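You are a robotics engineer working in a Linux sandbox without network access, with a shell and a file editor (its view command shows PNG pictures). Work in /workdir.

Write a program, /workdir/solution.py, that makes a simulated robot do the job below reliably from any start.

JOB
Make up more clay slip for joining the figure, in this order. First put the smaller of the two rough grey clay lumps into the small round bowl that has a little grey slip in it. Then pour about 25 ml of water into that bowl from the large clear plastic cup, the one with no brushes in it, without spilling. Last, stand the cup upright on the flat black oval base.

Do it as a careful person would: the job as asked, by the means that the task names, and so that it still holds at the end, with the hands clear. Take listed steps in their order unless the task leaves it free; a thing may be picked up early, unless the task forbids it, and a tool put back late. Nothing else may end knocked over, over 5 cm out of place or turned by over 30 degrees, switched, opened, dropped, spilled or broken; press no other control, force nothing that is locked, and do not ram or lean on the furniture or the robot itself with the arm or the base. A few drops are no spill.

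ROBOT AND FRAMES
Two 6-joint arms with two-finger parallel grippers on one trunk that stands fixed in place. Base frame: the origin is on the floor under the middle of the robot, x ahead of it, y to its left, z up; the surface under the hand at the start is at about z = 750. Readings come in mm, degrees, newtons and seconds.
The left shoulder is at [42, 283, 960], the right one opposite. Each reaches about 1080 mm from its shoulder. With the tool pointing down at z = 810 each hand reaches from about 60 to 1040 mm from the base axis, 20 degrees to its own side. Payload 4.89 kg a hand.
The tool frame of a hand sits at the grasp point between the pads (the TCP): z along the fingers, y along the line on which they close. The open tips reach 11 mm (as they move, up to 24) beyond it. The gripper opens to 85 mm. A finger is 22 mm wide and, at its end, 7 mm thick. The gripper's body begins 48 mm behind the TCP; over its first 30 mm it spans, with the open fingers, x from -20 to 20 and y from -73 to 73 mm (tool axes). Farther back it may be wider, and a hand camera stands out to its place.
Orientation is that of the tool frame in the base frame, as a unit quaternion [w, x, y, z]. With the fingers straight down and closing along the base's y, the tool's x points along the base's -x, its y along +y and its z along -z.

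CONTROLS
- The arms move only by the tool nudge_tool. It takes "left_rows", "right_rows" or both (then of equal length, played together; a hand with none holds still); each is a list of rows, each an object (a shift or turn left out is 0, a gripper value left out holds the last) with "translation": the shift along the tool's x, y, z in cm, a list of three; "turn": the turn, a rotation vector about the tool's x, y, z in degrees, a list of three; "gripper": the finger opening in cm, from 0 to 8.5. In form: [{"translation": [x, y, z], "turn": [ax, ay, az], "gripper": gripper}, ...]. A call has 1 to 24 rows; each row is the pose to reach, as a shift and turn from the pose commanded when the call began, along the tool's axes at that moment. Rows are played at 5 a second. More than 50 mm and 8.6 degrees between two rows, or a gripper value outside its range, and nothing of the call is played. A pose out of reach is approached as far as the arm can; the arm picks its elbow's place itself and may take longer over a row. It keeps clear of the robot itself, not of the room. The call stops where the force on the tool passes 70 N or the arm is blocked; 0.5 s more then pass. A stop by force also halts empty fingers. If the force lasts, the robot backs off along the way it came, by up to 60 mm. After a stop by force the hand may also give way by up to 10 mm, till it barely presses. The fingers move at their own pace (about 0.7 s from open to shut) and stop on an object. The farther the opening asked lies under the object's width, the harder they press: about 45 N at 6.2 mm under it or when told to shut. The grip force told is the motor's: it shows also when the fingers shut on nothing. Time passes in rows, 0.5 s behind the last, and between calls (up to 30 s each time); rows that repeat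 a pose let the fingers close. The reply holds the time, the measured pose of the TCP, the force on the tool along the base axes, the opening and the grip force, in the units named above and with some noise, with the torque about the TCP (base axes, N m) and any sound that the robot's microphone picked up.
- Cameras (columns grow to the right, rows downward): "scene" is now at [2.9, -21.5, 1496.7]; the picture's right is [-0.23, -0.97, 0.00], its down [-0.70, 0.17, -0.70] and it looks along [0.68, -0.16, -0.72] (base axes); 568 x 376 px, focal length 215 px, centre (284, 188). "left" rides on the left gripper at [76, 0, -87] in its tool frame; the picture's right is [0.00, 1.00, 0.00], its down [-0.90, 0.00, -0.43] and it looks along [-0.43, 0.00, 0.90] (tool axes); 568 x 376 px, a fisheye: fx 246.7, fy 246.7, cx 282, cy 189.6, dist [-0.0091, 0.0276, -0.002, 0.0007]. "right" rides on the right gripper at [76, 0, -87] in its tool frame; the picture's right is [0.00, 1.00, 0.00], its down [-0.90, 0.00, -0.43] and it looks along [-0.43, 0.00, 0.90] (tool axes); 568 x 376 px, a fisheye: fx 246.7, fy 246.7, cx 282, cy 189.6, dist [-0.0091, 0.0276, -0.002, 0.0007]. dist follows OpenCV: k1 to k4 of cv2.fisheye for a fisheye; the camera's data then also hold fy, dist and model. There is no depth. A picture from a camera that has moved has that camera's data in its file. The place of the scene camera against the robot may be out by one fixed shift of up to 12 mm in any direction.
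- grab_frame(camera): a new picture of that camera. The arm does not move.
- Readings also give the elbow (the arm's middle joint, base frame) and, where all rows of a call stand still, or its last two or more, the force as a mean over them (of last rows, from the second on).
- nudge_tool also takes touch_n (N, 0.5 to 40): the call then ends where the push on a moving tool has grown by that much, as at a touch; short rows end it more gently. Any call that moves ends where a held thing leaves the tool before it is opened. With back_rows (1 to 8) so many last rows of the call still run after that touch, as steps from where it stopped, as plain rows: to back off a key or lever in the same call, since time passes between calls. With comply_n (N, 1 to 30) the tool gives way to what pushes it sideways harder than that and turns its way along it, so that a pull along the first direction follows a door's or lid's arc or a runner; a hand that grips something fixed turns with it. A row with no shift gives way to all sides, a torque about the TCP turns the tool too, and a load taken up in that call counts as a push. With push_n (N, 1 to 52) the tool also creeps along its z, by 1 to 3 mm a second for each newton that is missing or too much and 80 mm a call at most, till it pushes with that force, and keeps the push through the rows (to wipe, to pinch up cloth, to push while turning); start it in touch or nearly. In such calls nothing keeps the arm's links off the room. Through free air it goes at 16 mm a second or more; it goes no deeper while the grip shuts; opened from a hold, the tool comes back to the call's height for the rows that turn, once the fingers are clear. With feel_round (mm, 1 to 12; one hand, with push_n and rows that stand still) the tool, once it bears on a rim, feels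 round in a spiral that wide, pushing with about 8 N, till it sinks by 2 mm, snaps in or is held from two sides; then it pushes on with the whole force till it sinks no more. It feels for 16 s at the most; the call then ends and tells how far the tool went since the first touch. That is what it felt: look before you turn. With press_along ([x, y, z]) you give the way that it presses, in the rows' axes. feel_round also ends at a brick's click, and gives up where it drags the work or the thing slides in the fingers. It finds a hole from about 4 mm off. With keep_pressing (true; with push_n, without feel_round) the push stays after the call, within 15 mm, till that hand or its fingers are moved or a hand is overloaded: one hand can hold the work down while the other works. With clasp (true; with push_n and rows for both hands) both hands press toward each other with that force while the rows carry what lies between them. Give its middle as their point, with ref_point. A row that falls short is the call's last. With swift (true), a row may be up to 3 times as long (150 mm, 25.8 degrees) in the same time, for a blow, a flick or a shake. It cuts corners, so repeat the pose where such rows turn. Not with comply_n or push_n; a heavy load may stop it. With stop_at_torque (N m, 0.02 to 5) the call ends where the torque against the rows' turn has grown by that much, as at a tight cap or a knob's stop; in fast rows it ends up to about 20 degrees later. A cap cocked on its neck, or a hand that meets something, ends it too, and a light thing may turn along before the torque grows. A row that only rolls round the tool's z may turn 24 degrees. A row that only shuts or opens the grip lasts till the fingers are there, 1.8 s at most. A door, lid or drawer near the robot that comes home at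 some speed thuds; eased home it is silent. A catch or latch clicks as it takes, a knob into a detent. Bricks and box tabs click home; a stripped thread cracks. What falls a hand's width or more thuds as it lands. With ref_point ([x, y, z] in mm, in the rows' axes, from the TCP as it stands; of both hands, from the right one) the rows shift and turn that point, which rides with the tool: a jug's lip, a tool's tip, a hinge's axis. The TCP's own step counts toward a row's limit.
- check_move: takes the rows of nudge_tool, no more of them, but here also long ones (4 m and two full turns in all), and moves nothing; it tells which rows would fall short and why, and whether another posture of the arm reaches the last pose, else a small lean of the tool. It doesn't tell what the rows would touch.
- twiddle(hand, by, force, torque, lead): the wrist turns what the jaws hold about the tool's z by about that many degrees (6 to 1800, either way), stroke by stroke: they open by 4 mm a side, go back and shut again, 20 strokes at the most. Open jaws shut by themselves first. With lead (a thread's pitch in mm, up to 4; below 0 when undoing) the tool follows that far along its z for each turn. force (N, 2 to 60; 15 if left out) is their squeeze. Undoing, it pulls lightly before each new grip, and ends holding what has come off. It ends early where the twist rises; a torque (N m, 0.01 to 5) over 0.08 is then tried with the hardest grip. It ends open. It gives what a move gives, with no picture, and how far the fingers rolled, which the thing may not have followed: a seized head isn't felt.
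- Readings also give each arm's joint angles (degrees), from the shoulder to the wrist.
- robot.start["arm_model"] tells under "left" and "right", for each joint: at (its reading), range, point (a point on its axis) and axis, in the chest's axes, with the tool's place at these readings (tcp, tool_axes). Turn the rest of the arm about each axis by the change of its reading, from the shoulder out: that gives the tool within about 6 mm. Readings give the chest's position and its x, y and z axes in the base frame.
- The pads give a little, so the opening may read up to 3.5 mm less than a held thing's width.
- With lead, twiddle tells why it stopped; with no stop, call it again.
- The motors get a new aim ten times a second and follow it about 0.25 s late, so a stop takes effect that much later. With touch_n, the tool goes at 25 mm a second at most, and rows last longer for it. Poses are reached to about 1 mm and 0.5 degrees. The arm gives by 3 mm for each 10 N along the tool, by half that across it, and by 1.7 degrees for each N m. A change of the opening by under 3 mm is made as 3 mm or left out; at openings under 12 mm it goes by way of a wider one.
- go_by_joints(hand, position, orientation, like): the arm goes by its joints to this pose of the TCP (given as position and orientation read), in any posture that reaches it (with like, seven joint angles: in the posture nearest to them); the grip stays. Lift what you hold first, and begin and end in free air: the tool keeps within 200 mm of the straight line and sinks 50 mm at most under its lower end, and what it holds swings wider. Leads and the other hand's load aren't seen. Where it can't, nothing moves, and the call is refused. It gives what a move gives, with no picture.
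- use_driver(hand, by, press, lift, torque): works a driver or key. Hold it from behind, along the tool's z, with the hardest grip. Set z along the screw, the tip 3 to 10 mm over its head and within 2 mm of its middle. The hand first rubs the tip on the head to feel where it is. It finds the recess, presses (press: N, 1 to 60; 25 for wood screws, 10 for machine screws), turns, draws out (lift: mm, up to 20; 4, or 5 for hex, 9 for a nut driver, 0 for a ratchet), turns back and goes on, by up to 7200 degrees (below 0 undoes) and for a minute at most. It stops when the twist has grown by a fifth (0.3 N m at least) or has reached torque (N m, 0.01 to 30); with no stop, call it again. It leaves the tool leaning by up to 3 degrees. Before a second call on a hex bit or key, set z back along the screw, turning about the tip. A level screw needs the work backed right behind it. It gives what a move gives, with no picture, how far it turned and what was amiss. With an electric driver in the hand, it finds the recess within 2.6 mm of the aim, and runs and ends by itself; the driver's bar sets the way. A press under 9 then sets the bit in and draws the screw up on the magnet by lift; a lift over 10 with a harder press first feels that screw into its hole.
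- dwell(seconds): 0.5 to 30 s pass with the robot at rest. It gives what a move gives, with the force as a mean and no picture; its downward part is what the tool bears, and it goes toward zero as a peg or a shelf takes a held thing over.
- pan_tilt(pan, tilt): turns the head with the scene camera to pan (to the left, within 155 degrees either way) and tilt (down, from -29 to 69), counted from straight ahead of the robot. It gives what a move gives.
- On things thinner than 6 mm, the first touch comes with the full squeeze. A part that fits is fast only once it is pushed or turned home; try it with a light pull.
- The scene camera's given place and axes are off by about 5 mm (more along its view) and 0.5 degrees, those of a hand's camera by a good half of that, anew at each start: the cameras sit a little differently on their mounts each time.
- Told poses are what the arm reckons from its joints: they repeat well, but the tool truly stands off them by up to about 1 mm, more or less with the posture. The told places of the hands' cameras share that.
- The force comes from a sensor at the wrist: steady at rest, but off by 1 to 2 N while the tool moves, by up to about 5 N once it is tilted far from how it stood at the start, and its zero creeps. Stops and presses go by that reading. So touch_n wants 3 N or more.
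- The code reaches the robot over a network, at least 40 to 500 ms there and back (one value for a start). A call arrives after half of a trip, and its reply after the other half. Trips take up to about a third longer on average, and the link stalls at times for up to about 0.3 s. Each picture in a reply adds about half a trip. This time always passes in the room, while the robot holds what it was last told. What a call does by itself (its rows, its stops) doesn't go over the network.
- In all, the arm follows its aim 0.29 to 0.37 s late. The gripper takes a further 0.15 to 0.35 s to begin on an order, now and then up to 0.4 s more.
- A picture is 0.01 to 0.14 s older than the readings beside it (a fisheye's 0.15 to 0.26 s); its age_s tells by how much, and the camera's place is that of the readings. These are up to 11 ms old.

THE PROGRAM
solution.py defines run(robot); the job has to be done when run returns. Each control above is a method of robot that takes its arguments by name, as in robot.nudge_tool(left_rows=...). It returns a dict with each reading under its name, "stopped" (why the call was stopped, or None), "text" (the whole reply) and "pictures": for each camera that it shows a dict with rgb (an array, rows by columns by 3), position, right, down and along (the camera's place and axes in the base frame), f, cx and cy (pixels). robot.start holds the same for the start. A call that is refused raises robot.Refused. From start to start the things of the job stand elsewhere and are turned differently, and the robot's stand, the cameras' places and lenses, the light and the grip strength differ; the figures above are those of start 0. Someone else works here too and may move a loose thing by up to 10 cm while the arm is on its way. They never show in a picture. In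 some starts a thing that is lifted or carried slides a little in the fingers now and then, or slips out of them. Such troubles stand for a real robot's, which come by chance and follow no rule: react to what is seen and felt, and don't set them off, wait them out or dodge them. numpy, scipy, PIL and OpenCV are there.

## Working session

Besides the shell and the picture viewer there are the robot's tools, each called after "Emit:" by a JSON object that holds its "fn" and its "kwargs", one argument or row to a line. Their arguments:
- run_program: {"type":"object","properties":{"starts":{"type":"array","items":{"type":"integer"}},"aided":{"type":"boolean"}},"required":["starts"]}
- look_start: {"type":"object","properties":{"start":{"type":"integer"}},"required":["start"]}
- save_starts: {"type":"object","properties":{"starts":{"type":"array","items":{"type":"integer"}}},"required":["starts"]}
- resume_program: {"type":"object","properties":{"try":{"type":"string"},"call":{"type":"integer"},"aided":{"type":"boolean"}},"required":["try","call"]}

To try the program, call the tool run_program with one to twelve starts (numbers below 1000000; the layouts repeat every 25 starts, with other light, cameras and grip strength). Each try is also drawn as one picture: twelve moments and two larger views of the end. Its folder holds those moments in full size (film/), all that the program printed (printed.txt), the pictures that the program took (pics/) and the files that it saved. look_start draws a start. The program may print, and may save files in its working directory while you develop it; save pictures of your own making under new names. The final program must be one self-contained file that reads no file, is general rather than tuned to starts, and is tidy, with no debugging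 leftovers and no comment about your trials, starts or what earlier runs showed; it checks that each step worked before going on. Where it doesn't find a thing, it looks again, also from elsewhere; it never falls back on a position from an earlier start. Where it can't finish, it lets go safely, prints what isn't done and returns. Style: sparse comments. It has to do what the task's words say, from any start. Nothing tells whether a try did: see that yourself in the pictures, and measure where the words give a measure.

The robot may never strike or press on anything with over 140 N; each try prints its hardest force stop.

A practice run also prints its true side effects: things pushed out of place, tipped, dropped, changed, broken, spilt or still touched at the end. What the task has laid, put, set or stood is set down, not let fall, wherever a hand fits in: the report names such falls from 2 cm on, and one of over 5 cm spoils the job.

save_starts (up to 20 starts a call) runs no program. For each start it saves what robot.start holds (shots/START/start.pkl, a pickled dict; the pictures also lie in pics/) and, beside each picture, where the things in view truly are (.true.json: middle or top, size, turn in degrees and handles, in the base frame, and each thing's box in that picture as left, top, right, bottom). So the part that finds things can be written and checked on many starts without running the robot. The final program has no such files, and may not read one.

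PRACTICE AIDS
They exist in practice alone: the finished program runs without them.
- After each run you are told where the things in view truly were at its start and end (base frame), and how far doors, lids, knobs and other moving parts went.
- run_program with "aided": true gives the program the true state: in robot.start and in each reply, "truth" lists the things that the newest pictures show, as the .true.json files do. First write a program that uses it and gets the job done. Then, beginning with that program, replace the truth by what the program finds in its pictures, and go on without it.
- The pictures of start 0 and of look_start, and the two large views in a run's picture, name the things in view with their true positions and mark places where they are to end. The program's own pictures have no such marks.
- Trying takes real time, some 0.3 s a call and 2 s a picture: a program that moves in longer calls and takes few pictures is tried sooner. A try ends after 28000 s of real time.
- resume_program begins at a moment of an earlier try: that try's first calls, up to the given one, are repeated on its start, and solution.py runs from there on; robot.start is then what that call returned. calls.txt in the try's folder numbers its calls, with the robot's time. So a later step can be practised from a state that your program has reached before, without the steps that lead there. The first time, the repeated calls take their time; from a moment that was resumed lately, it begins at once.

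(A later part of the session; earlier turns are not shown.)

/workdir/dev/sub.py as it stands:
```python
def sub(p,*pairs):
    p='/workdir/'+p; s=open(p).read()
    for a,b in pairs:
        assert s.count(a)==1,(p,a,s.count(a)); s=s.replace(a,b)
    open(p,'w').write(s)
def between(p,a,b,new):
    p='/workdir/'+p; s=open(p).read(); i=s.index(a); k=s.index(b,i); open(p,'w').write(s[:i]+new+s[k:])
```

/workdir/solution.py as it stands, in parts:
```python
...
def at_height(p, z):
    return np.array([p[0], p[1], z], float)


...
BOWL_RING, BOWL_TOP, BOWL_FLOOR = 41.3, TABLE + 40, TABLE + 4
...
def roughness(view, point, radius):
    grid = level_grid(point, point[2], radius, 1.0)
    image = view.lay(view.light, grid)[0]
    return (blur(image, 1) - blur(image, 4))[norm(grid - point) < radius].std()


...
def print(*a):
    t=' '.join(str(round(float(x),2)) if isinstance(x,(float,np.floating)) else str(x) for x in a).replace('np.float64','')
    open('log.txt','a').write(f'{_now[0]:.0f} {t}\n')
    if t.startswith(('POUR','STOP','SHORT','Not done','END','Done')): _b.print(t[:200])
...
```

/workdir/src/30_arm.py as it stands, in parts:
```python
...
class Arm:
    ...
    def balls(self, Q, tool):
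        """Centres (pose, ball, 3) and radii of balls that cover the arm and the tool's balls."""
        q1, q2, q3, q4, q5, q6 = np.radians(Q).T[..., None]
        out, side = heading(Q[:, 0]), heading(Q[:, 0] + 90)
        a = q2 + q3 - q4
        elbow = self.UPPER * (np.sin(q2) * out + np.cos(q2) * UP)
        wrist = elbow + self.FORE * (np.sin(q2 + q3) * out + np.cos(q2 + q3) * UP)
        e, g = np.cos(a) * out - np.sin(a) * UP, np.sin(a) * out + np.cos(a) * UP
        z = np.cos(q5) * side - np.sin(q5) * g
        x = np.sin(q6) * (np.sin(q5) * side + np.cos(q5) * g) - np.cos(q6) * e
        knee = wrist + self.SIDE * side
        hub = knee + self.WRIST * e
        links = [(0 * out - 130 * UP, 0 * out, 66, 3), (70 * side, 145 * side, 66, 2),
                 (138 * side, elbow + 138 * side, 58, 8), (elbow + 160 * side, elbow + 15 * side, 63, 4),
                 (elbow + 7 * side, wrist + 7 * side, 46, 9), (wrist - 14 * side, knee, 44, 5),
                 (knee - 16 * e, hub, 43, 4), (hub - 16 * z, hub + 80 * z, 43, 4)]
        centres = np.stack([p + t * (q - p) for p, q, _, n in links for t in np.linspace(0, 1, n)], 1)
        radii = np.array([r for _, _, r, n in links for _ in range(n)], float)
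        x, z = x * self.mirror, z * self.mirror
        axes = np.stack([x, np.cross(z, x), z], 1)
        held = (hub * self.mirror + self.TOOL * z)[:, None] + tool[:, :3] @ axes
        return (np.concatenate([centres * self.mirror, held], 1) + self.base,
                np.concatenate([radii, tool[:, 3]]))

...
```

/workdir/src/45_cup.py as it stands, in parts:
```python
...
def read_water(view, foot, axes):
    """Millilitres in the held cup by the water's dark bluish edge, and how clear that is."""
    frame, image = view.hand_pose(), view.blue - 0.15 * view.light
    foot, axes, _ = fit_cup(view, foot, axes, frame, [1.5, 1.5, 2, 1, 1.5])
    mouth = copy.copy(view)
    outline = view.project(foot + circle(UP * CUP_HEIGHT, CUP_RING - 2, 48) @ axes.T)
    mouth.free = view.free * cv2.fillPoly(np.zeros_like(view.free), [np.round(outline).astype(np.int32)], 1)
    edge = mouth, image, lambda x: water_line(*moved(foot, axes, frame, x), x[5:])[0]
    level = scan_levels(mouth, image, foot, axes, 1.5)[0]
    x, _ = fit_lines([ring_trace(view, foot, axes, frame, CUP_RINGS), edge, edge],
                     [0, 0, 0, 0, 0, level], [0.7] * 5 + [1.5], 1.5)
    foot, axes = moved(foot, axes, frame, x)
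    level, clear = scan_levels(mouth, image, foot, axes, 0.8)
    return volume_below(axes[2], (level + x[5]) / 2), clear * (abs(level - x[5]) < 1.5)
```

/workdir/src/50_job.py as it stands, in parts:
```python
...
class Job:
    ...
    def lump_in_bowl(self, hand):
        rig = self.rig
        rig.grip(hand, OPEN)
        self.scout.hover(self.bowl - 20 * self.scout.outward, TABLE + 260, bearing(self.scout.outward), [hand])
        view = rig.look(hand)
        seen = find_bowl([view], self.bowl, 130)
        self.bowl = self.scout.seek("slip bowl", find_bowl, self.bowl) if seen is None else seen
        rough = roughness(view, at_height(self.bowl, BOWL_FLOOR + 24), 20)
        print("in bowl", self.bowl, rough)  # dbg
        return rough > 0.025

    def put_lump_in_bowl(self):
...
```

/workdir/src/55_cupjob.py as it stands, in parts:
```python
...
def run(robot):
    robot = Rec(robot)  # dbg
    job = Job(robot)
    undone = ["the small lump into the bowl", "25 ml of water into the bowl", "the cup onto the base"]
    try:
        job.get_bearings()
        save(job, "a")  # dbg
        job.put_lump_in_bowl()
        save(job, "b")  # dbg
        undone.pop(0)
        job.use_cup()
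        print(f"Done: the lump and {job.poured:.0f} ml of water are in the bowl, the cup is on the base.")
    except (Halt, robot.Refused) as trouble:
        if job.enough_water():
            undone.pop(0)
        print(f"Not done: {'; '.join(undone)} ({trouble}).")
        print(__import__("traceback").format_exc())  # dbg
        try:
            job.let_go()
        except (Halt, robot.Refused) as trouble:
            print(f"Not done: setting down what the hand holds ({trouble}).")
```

Emit:
{"fn": "run_program", "kwargs": {
  "starts": [70,52,56]
}}

```text
start 70: the program ran to its end; ended at 387 s after 195 calls; force stops 0; side effects: black disc was pushed out of place; picture: runs/048_start70/film.png
truly, at the start (base frame, mm): small clay lump middle [682.0, 22.0, 820.0]; slip bowl middle [643.0, 226.0, 770.0], turned -90.0 degrees; clear water cup middle [830.0, -198.0, 804.0], turned -142.0 degrees; black oval base middle [353.0, -256.0, 754.0], turned 91.0 degrees; spray button middle [685.0, -191.0, 876.0], slid to -0.0 (shut 0.0, open 6.0); big clay lump middle [752.0, 107.0, 821.0]; turntable plate middle [736.0, 65.0, 804.0], turned to -0.0 degrees (shut 0.0, open 360.0); clay-crusted tub middle [650.0, 376.0, 812.0], turned -50.0 degrees; cream plastic smoother middle [622.0, 290.0, 751.0], turned -6.0 degrees; clay rabbit charm middle [699.0, -378.0, 809.0], turned -118.0 degrees; blue paint tube middle [698.0, 272.0, 761.0], turned -36.0 degrees; small split ring middle [663.0, -408.0, 799.0], turned -90.0 degrees; pink-tipped stick middle [716.0, 213.0, 754.0], turned -31.0 degrees; grey wooden stick middle [725.0, 222.0, 754.0], turned -26.0 degrees; small spray bottle middle [685.0, -191.0, 807.0], turned -90.0 degrees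; clay cat charm middle [740.0, -404.0, 809.0], turned -85.0 degrees
truly, at the end (base frame, mm): small clay lump middle [641.0, 224.0, 764.0]; slip bowl middle [643.0, 226.0, 770.0], turned -90.0 degrees; clear water cup middle [350.0, -171.0, 813.0], turned -74.0 degrees; black oval base middle [350.0, -170.0, 754.0], turned 97.0 degrees; spray button middle [685.0, -191.0, 876.0], slid to -0.0 (shut 0.0, open 6.0); small spray bottle middle [685.0, -191.0, 807.0], turned -90.0 degrees; pink smoothing stick middle [669.0, -105.0, 752.0], turned -149.0 degrees; paint-stained tissue middle [688.0, -278.0, 751.0], its own corners [[588.0, -287.0, 750.0], [623.0, -355.0, 751.0], [788.0, -270.0, 751.0], [754.0, -202.0, 751.0]], 100% lying open; grey tissue middle [702.0, -293.0, 750.0], its own corners [[593.0, -323.0, 750.0], [647.0, -392.0, 750.0], [811.0, -263.0, 750.0], [756.0, -194.0, 750.0]], 100% lying open; small split ring middle [663.0, -408.0, 799.0], turned -90.0 degrees; clay rabbit charm middle [699.0, -378.0, 809.0], turned -118.0 degrees; blue hook tool middle [741.0, -106.0, 754.0], turned -127.0 degrees; turntable plate middle [736.0, 65.0, 804.0], turned to -1.7 degrees (shut 0.0, open 360.0)
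truly, parts that move: spray button slides from 0 (shut) to 6 (open) mm: -0 at the start, -0 to -0 on the way, -0 at the end; turntable plate turns from 0 (shut) to 360 (open) degrees: -0 at the start, -1.7 to -0 on the way, -1.7 at the end
END MODE {'lumpB', 'baseA'}
Done: the lump and 25 ml of water are in the bowl, the cup is on the base.

start 52: the program ran to its end; ended at 344 s after 185 calls; force stops 0; side effects: none; picture: runs/048_start52/film.png
truly, at the start (base frame, mm): small clay lump middle [632.0, 72.0, 820.0]; slip bowl middle [593.0, 277.0, 770.0], turned -90.0 degrees; clear water cup middle [780.0, -148.0, 804.0], turned -142.0 degrees; black oval base middle [344.0, -139.0, 754.0], turned 43.0 degrees; lid middle [776.0, 477.0, 835.0], turned -50.0 degrees; spray button middle [635.0, -141.0, 876.0], slid to -0.0 (shut 0.0, open 6.0); clay-crusted tub middle [600.0, 426.0, 812.0], turned -50.0 degrees; lid middle [745.0, 354.0, 764.0], turned -150.0 degrees; pink paint pot middle [755.0, 337.0, 764.0], turned -150.0 degrees; lid middle [721.0, 553.0, 831.0], turned -90.0 degrees; lid middle [657.0, 414.0, 764.0], turned -16.0 degrees; gesso jar middle [775.0, 477.0, 796.0], turned -50.0 degrees; blue paint tube middle [648.0, 322.0, 761.0], turned -36.0 degrees; blue ball tool middle [646.0, 379.0, 756.0], turned 176.0 degrees; yellow paint pot middle [662.0, 436.0, 764.0], turned -16.0 degrees; blue cone tool middle [769.0, 370.0, 754.0], turned -60.0 degrees
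truly, at the end (base frame, mm): small clay lump middle [597.0, 276.0, 764.0]; slip bowl middle [593.0, 277.0, 770.0], turned -90.0 degrees; clear water cup middle [344.0, -140.0, 813.0], turned -27.0 degrees; black oval base middle [344.0, -139.0, 754.0], turned 43.0 degrees; spray button middle [635.0, -141.0, 876.0], slid to -0.0 (shut 0.0, open 6.0); small spray bottle middle [635.0, -141.0, 807.0], turned -90.0 degrees; pink smoothing stick middle [619.0, -54.0, 752.0], turned -149.0 degrees; paint-stained tissue middle [638.0, -228.0, 751.0], its own corners [[538.0, -237.0, 750.0], [573.0, -305.0, 751.0], [739.0, -219.0, 751.0], [704.0, -152.0, 751.0]], 100% lying open; grey tissue middle [652.0, -243.0, 750.0], its own corners [[543.0, -272.0, 750.0], [597.0, -342.0, 750.0], [761.0, -213.0, 750.0], [706.0, -144.0, 750.0]], 100% lying open; clay rabbit charm middle [649.0, -328.0, 809.0], turned -118.0 degrees; small split ring middle [613.0, -358.0, 799.0], turned -90.0 degrees; blue hook tool middle [691.0, -56.0, 754.0], turned -127.0 degrees; clay cat charm middle [690.0, -354.0, 809.0], turned -85.0 degrees; turntable plate middle [693.0, 118.0, 804.0], turned to -3.6 degrees (shut 0.0, open 360.0); white plastic spoon middle [615.0, 850.0, 751.0], turned -90.0 degrees; clay-crusted tub middle [600.0, 426.0, 812.0], turned -50.0 degrees
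truly, parts that move: spray button slides from 0 (shut) to 6 (open) mm: -0 at the start, -0 to -0 on the way, -0 at the end; turntable plate turns from 0 (shut) to 360 (open) degrees: -0 at the start, -3.6 to -0 on the way, -3.6 at the end
END MODE {'bowlC', 'cupC', 'lumpB'}
Done: the lump and 24 ml of water are in the bowl, the cup is on the base.

start 56: the program ran to its end; ended at 403 s after 186 calls; force stops 0; side effects: none; picture: runs/048_start56/film.png
truly, at the start (base frame, mm): small clay lump middle [682.0, 72.0, 820.0]; slip bowl middle [643.0, 276.0, 770.0], turned -90.0 degrees; clear water cup middle [830.0, -148.0, 804.0], turned -142.0 degrees; black oval base middle [466.0, 159.0, 754.0], turned 144.0 degrees; spray button middle [685.0, -141.0, 876.0], slid to -0.0 (shut 0.0, open 6.0); small spray bottle middle [685.0, -141.0, 807.0], turned -90.0 degrees; clay-crusted tub middle [650.0, 426.0, 812.0], turned -50.0 degrees; pink smoothing stick middle [669.0, -55.0, 752.0], turned -149.0 degrees; paint-stained tissue middle [688.0, -228.0, 751.0], its own corners [[588.0, -237.0, 750.0], [623.0, -305.0, 751.0], [788.0, -220.0, 751.0], [754.0, -152.0, 751.0]], 100% lying open; clay rabbit charm middle [699.0, -328.0, 809.0], turned -118.0 degrees; grey tissue middle [702.0, -243.0, 750.0], its own corners [[593.0, -273.0, 750.0], [647.0, -342.0, 750.0], [811.0, -213.0, 750.0], [756.0, -144.0, 750.0]], 100% lying open; small split ring middle [663.0, -358.0, 799.0], turned -90.0 degrees; blue hook tool middle [741.0, -56.0, 754.0], turned -127.0 degrees; cream plastic smoother middle [622.0, 340.0, 751.0], turned -6.0 degrees; clay cat charm middle [740.0, -354.0, 809.0], turned -85.0 degrees; lid middle [708.0, 414.0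, 764.0], turned -16.0 degrees
truly, at the end (base frame, mm): small clay lump middle [644.0, 276.0, 764.0]; slip bowl middle [643.0, 276.0, 770.0], turned -90.0 degrees; clear water cup middle [467.0, 159.0, 813.0], turned 179.0 degrees; black oval base middle [466.0, 159.0, 754.0], turned 144.0 degrees; turntable plate middle [736.0, 115.0, 804.0], turned to 0.2 degrees (shut 0.0, open 360.0); big clay lump middle [752.0, 157.0, 821.0]; spray button middle [685.0, -141.0, 876.0], slid to -0.0 (shut 0.0, open 6.0); pink smoothing stick middle [669.0, -55.0, 752.0], turned -149.0 degrees; small spray bottle middle [685.0, -141.0, 807.0], turned -90.0 degrees; cream plastic smoother middle [622.0, 340.0, 751.0], turned -6.0 degrees; blue hook tool middle [741.0, -56.0, 754.0], turned -127.0 degrees; grey wooden stick middle [725.0, 272.0, 754.0], turned -26.0 degrees; blue paint tube middle [698.0, 322.0, 761.0], turned -36.0 degrees; clay-crusted tub middle [650.0, 426.0, 812.0], turned -50.0 degrees; blue ball tool middle [696.0, 379.0, 756.0], turned 176.0 degrees
truly, parts that move: spray button slides from 0 (shut) to 6 (open) mm: -0 at the start, -0 to -0 on the way, -0 at the end; turntable plate turns from 0 (shut) to 360 (open) degrees: -0 at the start, -0 to 0.3 on the way, 0.2 at the end
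END MODE {'slid', 'bowlC', 'cupC'}
Done: the lump and 28 ml of water are in the bowl, the cup is on the base.
```

```bash
cd /workdir; for s in 048_start56 048_start52 048_start70 047_start50 047_start53 047_start64; do echo == $s; grep -h "release\|standing\|pour left\|tilt \|INJECT\|in bowl" runs/$s/log.txt | cut -c1-90 | tr '\n' ';'; echo; grep -h " water " runs/$s/log.txt | grep -v Done | awk '{printf "%s:%s(%s) ", $3,$4,$5}'; echo; done
```

```text
== 048_start56
107 release [643.1 276.  796.8] 39.2 3.0 46.53;122 in bowl [643.15 276.11 790.  ] 0.08;134 INJECT cupC;169 standing 125.46 0.63;199 INJECT bowlC;212 pour left 118.9 poured 0.0;234 pour left 120.3 poured 0.0;249 tilt 64.61 64.61 64.5;261 pour left 98.6 poured 21.7;261 INJECT slid;309 standing 99.34 0.62;341 pour left 98.4 poured 21.7;350 tilt 66.99 60.99 61.39;362 pour left 92.6 poured 27.5;
0:119.9(0.54) 3:119.2(0.49) 6:117.6(0.57) 0:121.1(0.64) 3:121.0(0.63) 6:118.8(0.57) 0:99.1(0.63) 3:99.0(0.66) 6:97.7(0.68) 0:100.2(0.61) 3:97.6(0.66) 6:97.6(0.67) 0:93.6(0.61) 3:92.3(0.66) 6:92.0(0.67) 
== 048_start52
48 INJECT lumpB;163 release [593.  275.2 810.9] 50.2 0.9 55.03;177 in bowl [592.31 276.19 790.  ] 0.09;186 INJECT cupC;220 standing 95.41 0.59;244 INJECT bowlC;254 pour left 88.1 poured 0.0;271 pour left 89.0 poured 0.0;285 tilt 68.52 68.52 68.57;295 pour left 68.1 poured 20.9;304 tilt 71.01 65.01 65.18;314 pour left 65.0 poured 24.0;
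0:88.5(0.56) 3:87.5(0.57) 6:88.3(0.57) 0:89.9(0.55) 3:89.3(0.56) 6:87.8(0.6) 0:68.9(0.54) 3:68.3(0.56) 6:67.1(0.55) 0:65.4(0.55) 3:65.1(0.56) 6:64.4(0.54) 
== 048_start70
50 INJECT lumpB;97 INJECT baseA;203 release [641.  226.8 807.7] 49.7 1.1 53.37;216 in bowl [642.63 226.85 790.  ] 0.08;239 standing 90.86 0.52;280 pour left 90.5 poured 0.0;294 tilt 68.33 68.33 68.51;305 pour left 77.0 poured 13.5;314 tilt 70.52 64.52 64.65;332 pour left 70.7 poured 19.7;341 tilt 70.93 64.93 65.12;352 pour left 65.6 poured 24.8;
0:90.3(0.6) 3:91.2(0.62) 6:87.7(0.6) 4.5:89.5(0.61) 1.5:90.8(0.58) -2:93.4(0.49) 0:77.3(0.51) 3:77.5(0.54) 6:76.1(0.59) 0:72.3(0.45) 3:68.8(0.57) 6:71.3(0.61) 4.5:69.0(0.59) 1.5:70.3(0.53) -2:73.1(0.46) 0:66.8(0.43) 3:65.5(0.5) 6:64.6(0.62) 
== 047_start50
92 INJECT slipC;116 in bowl [692.4  276.61 790.  ] 0.01;161 release [693.2 277.  796.7] 36.5 3.3 44.67;177 in bowl [692.77 276.3  790.  ] 0.07;201 standing 98.92 0.6;238 pour left 94.2 poured 0.0;253 tilt 67.83 67.83 67.78;265 pour left 78.9 poured 15.3;265 INJECT slid;320 standing 83.4 0.61;365 pour left 76.5 poured 15.3;374 tilt 70.59 64.59 64.48;386 pour left 69.3 poured 22.4;395 tilt 70.49 64.49 64.43;407 pour left 65.9 poured 25.9;424 INJECT baseC;
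0:94.9(0.58) 3:94.2(0.61) 6:93.7(0.6) 0:79.5(0.52) 3:79.3(0.57) 6:78.0(0.61) 0:75.8(0.24) 3:77.1(0.36) 6:76.3(0.41) 4.5:76.0(0.38) 0:69.2(0.36) 3:69.6(0.34) 6:69.2(0.49) 0:65.1(0.33) 3:66.7(0.35) 6:65.8(0.51) 
== 047_start53
49 INJECT lumpA;137 release [642.1 226.5 797.2] 39.2 2.7 45.2;151 in bowl [642.35 226.16 790.  ] 0.09;151 INJECT bowlB;195 standing 92.82 0.62;227 pour left 89.4 poured 0.0;241 tilt 68.47 68.47 68.48;251 pour left 75.0 poured 14.4;260 tilt 70.78 64.78 64.94;270 pour left 67.8 poured 21.6;279 tilt 70.9 64.9 64.55;288 pour left 64.9 poured 24.4;297 INJECT baseC;
0:89.9(0.49) 3:89.8(0.6) 6:88.4(0.6) 0:75.8(0.53) 3:75.0(0.56) 6:74.1(0.54) 0:68.5(0.54) 3:67.5(0.55) 6:67.4(0.53) 0:65.5(0.53) 3:64.8(0.49) 6:64.5(0.55) 
== 047_start64
50 INJECT lumpA;139 release [645.4 226.9 796.5] 40.8 2.5 46.47;153 in bowl [645.66 226.94 790.  ] 0.08;175 standing 92.96 0.6;183 INJECT cupout;215 standing 89.87 0.57;247 pour left 88.0 poured 0.0;261 tilt 68.65 68.65 68.89;271 pour left 67.7 poured 20.3;280 tilt 71.21 65.21 65.55;290 pour left 63.2 poured 24.8;
0:87.7(0.57) 3:87.8(0.59) 6:88.5(0.64) 0:69.9(0.55) 3:66.9(0.6) 6:66.5(0.58) 0:64.6(0.5) 3:63.0(0.55) 6:62.2(0.54) 
```

```bash
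cd /workdir; cat > /tmp/ed6.py <<'EOF'
from sub import *
sub('src/50_job.py',("""        rough = roughness(view, at_height(self.bowl, BOWL_FLOOR + 24), 20)
        print("in bowl", self.bowl, rough)  # dbg
        return rough > 0.025
""","""        print("in bowl", self.bowl, roughness(view, at_height(self.bowl, BOWL_FLOOR + 24), 20))  # dbg
        return roughness(view, at_height(self.bowl, BOWL_FLOOR + 24), 20) > 0.025
"""))
sub('src/45_cup.py',("clear * (abs(level - x[5]) < 1.5)\n","clear * (abs(level - x[5]) < 1.5)\n\n\n"))
sub('src/55_cupjob.py',("""    except (Halt, robot.Refused) as trouble:
        if job.enough""","""    except troubles as trouble:
        if job.enough"""),("        except (Halt, robot.Refused) as trouble:\n","        except troubles as trouble:\n"),
("    job = Job(robot)\n","    job, troubles = Job(robot), (Halt, robot.Refused, ValueError)\n"))
EOF
PYTHONPATH=dev python3 /tmp/ed6.py
cat > dev/final.sh <<'EOF'
#!/bin/bash
cd /workdir; cat src/*.py | grep -v '# dbg$' > solution.py; python3 -m py_compile solution.py
EOF
bash dev/final.sh; wc solution.py; awk 'length>120{print FILENAME":"NR": "length}' solution.py; grep -n "dbg\|print(\|open(\|pickle\|truth" solution.py; python3 -m pyflakes solution.py 2>&1 | head; python3 - <<'EOF'
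import ast,re,collections
src=open('/workdir/solution.py').read(); t=ast.parse(src)
words=collections.Counter(re.findall(r'\w+',src))
for n in ast.walk(t):
    if isinstance(n,(ast.FunctionDef,ast.ClassDef)) and words[n.name]<2: print('unused def',n.name)
    if isinstance(n,ast.FunctionDef):
        st={x.id for x in ast.walk(n) if isinstance(x,ast.Name) and isinstance(x.ctx,ast.Store)}|{a.arg for a in n.args.args}
        ld={x.id for x in ast.walk(n) if isinstance(x,ast.Name) and isinstance(x.ctx,ast.Load)}
        if st-ld-{'_','self'}: print(n.name,st-ld-{'_','self'})
for n in t.body:
    if isinstance(n,(ast.Assign,)):
        for x in ast.walk(n.targets[0]):
            if isinstance(x,ast.Name) and words[x.id]<2: print('unused',x.id)
    if isinstance(n,(ast.Import,ast.ImportFrom)):
        for a in n.names:
            if words[a.asname or a.name]<2: print('unused import',a.name)
st={x.attr for x in ast.walk(t) if isinstance(x,ast.Attribute) and isinstance(x.ctx,ast.Store)}
ld={x.attr for x in ast.walk(t) if isinstance(x,ast.Attribute) and isinstance(x.ctx,ast.Load)}
print('attrs',st-ld)
print(re.findall(r'\n{4,}',src))
EOF
grep -n "#" solution.py
```

```text
 1585  9101 74154 solution.py
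1577:        print(f"Done: the lump and {job.poured:.0f} ml of water are in the bowl, the cup is on the base.")
1581:        print(f"Not done: {'; '.join(undone)} ({trouble}).")
1585:            print(f"Not done: setting down what the hand holds ({trouble}).")
python3.13: No module named pyflakes
unused def run
balls {'q1'}
attrs set()
[]
81:# ---------------------------------------------------------------- pictures
180:# ---------------------------------------------------------------- the room, from stereo
364:# ---------------------------------------------------------------- the arms
464:        # A hand camera's told place stands off from its hand's by a fixed shift.
572:            # Close quarters are accepted only near the two ends.
619:# ---------------------------------------------------------------- finding things
625:GAUGE = 1.2  # ml that the cup holds for each cubic centimetre under the water line as it is seen
845:# ---------------------------------------------------------------- the cup and its water
964:# ---------------------------------------------------------------- the job
1079:    # ------------------------------------------------------------ the lump
1196:        # The bowl narrows downward, so the wider the fingers have to open, the higher they stay.
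1235:    # ------------------------------------------------------------ holding the cup
1383:    # ------------------------------------------------------------ pouring
1490:    # ------------------------------------------------------------ standing the cup
```

```bash
cd /workdir; cat > /tmp/ed7.py <<'EOF'
from sub import *
sub('src/30_arm.py',("        q1, q2, q3, q4, q5, q6 = np.radians(Q).T[..., None]\n","        _, q2, q3, q4, q5, q6 = np.radians(Q).T[..., None]\n"))
EOF
PYTHONPATH=dev python3 /tmp/ed7.py; bash dev/final.sh; grep -n "self.full\|release_pose\|best_top_down" solution.py; cp solution.py dev/final_v1.py
```

```text
(no output)
```

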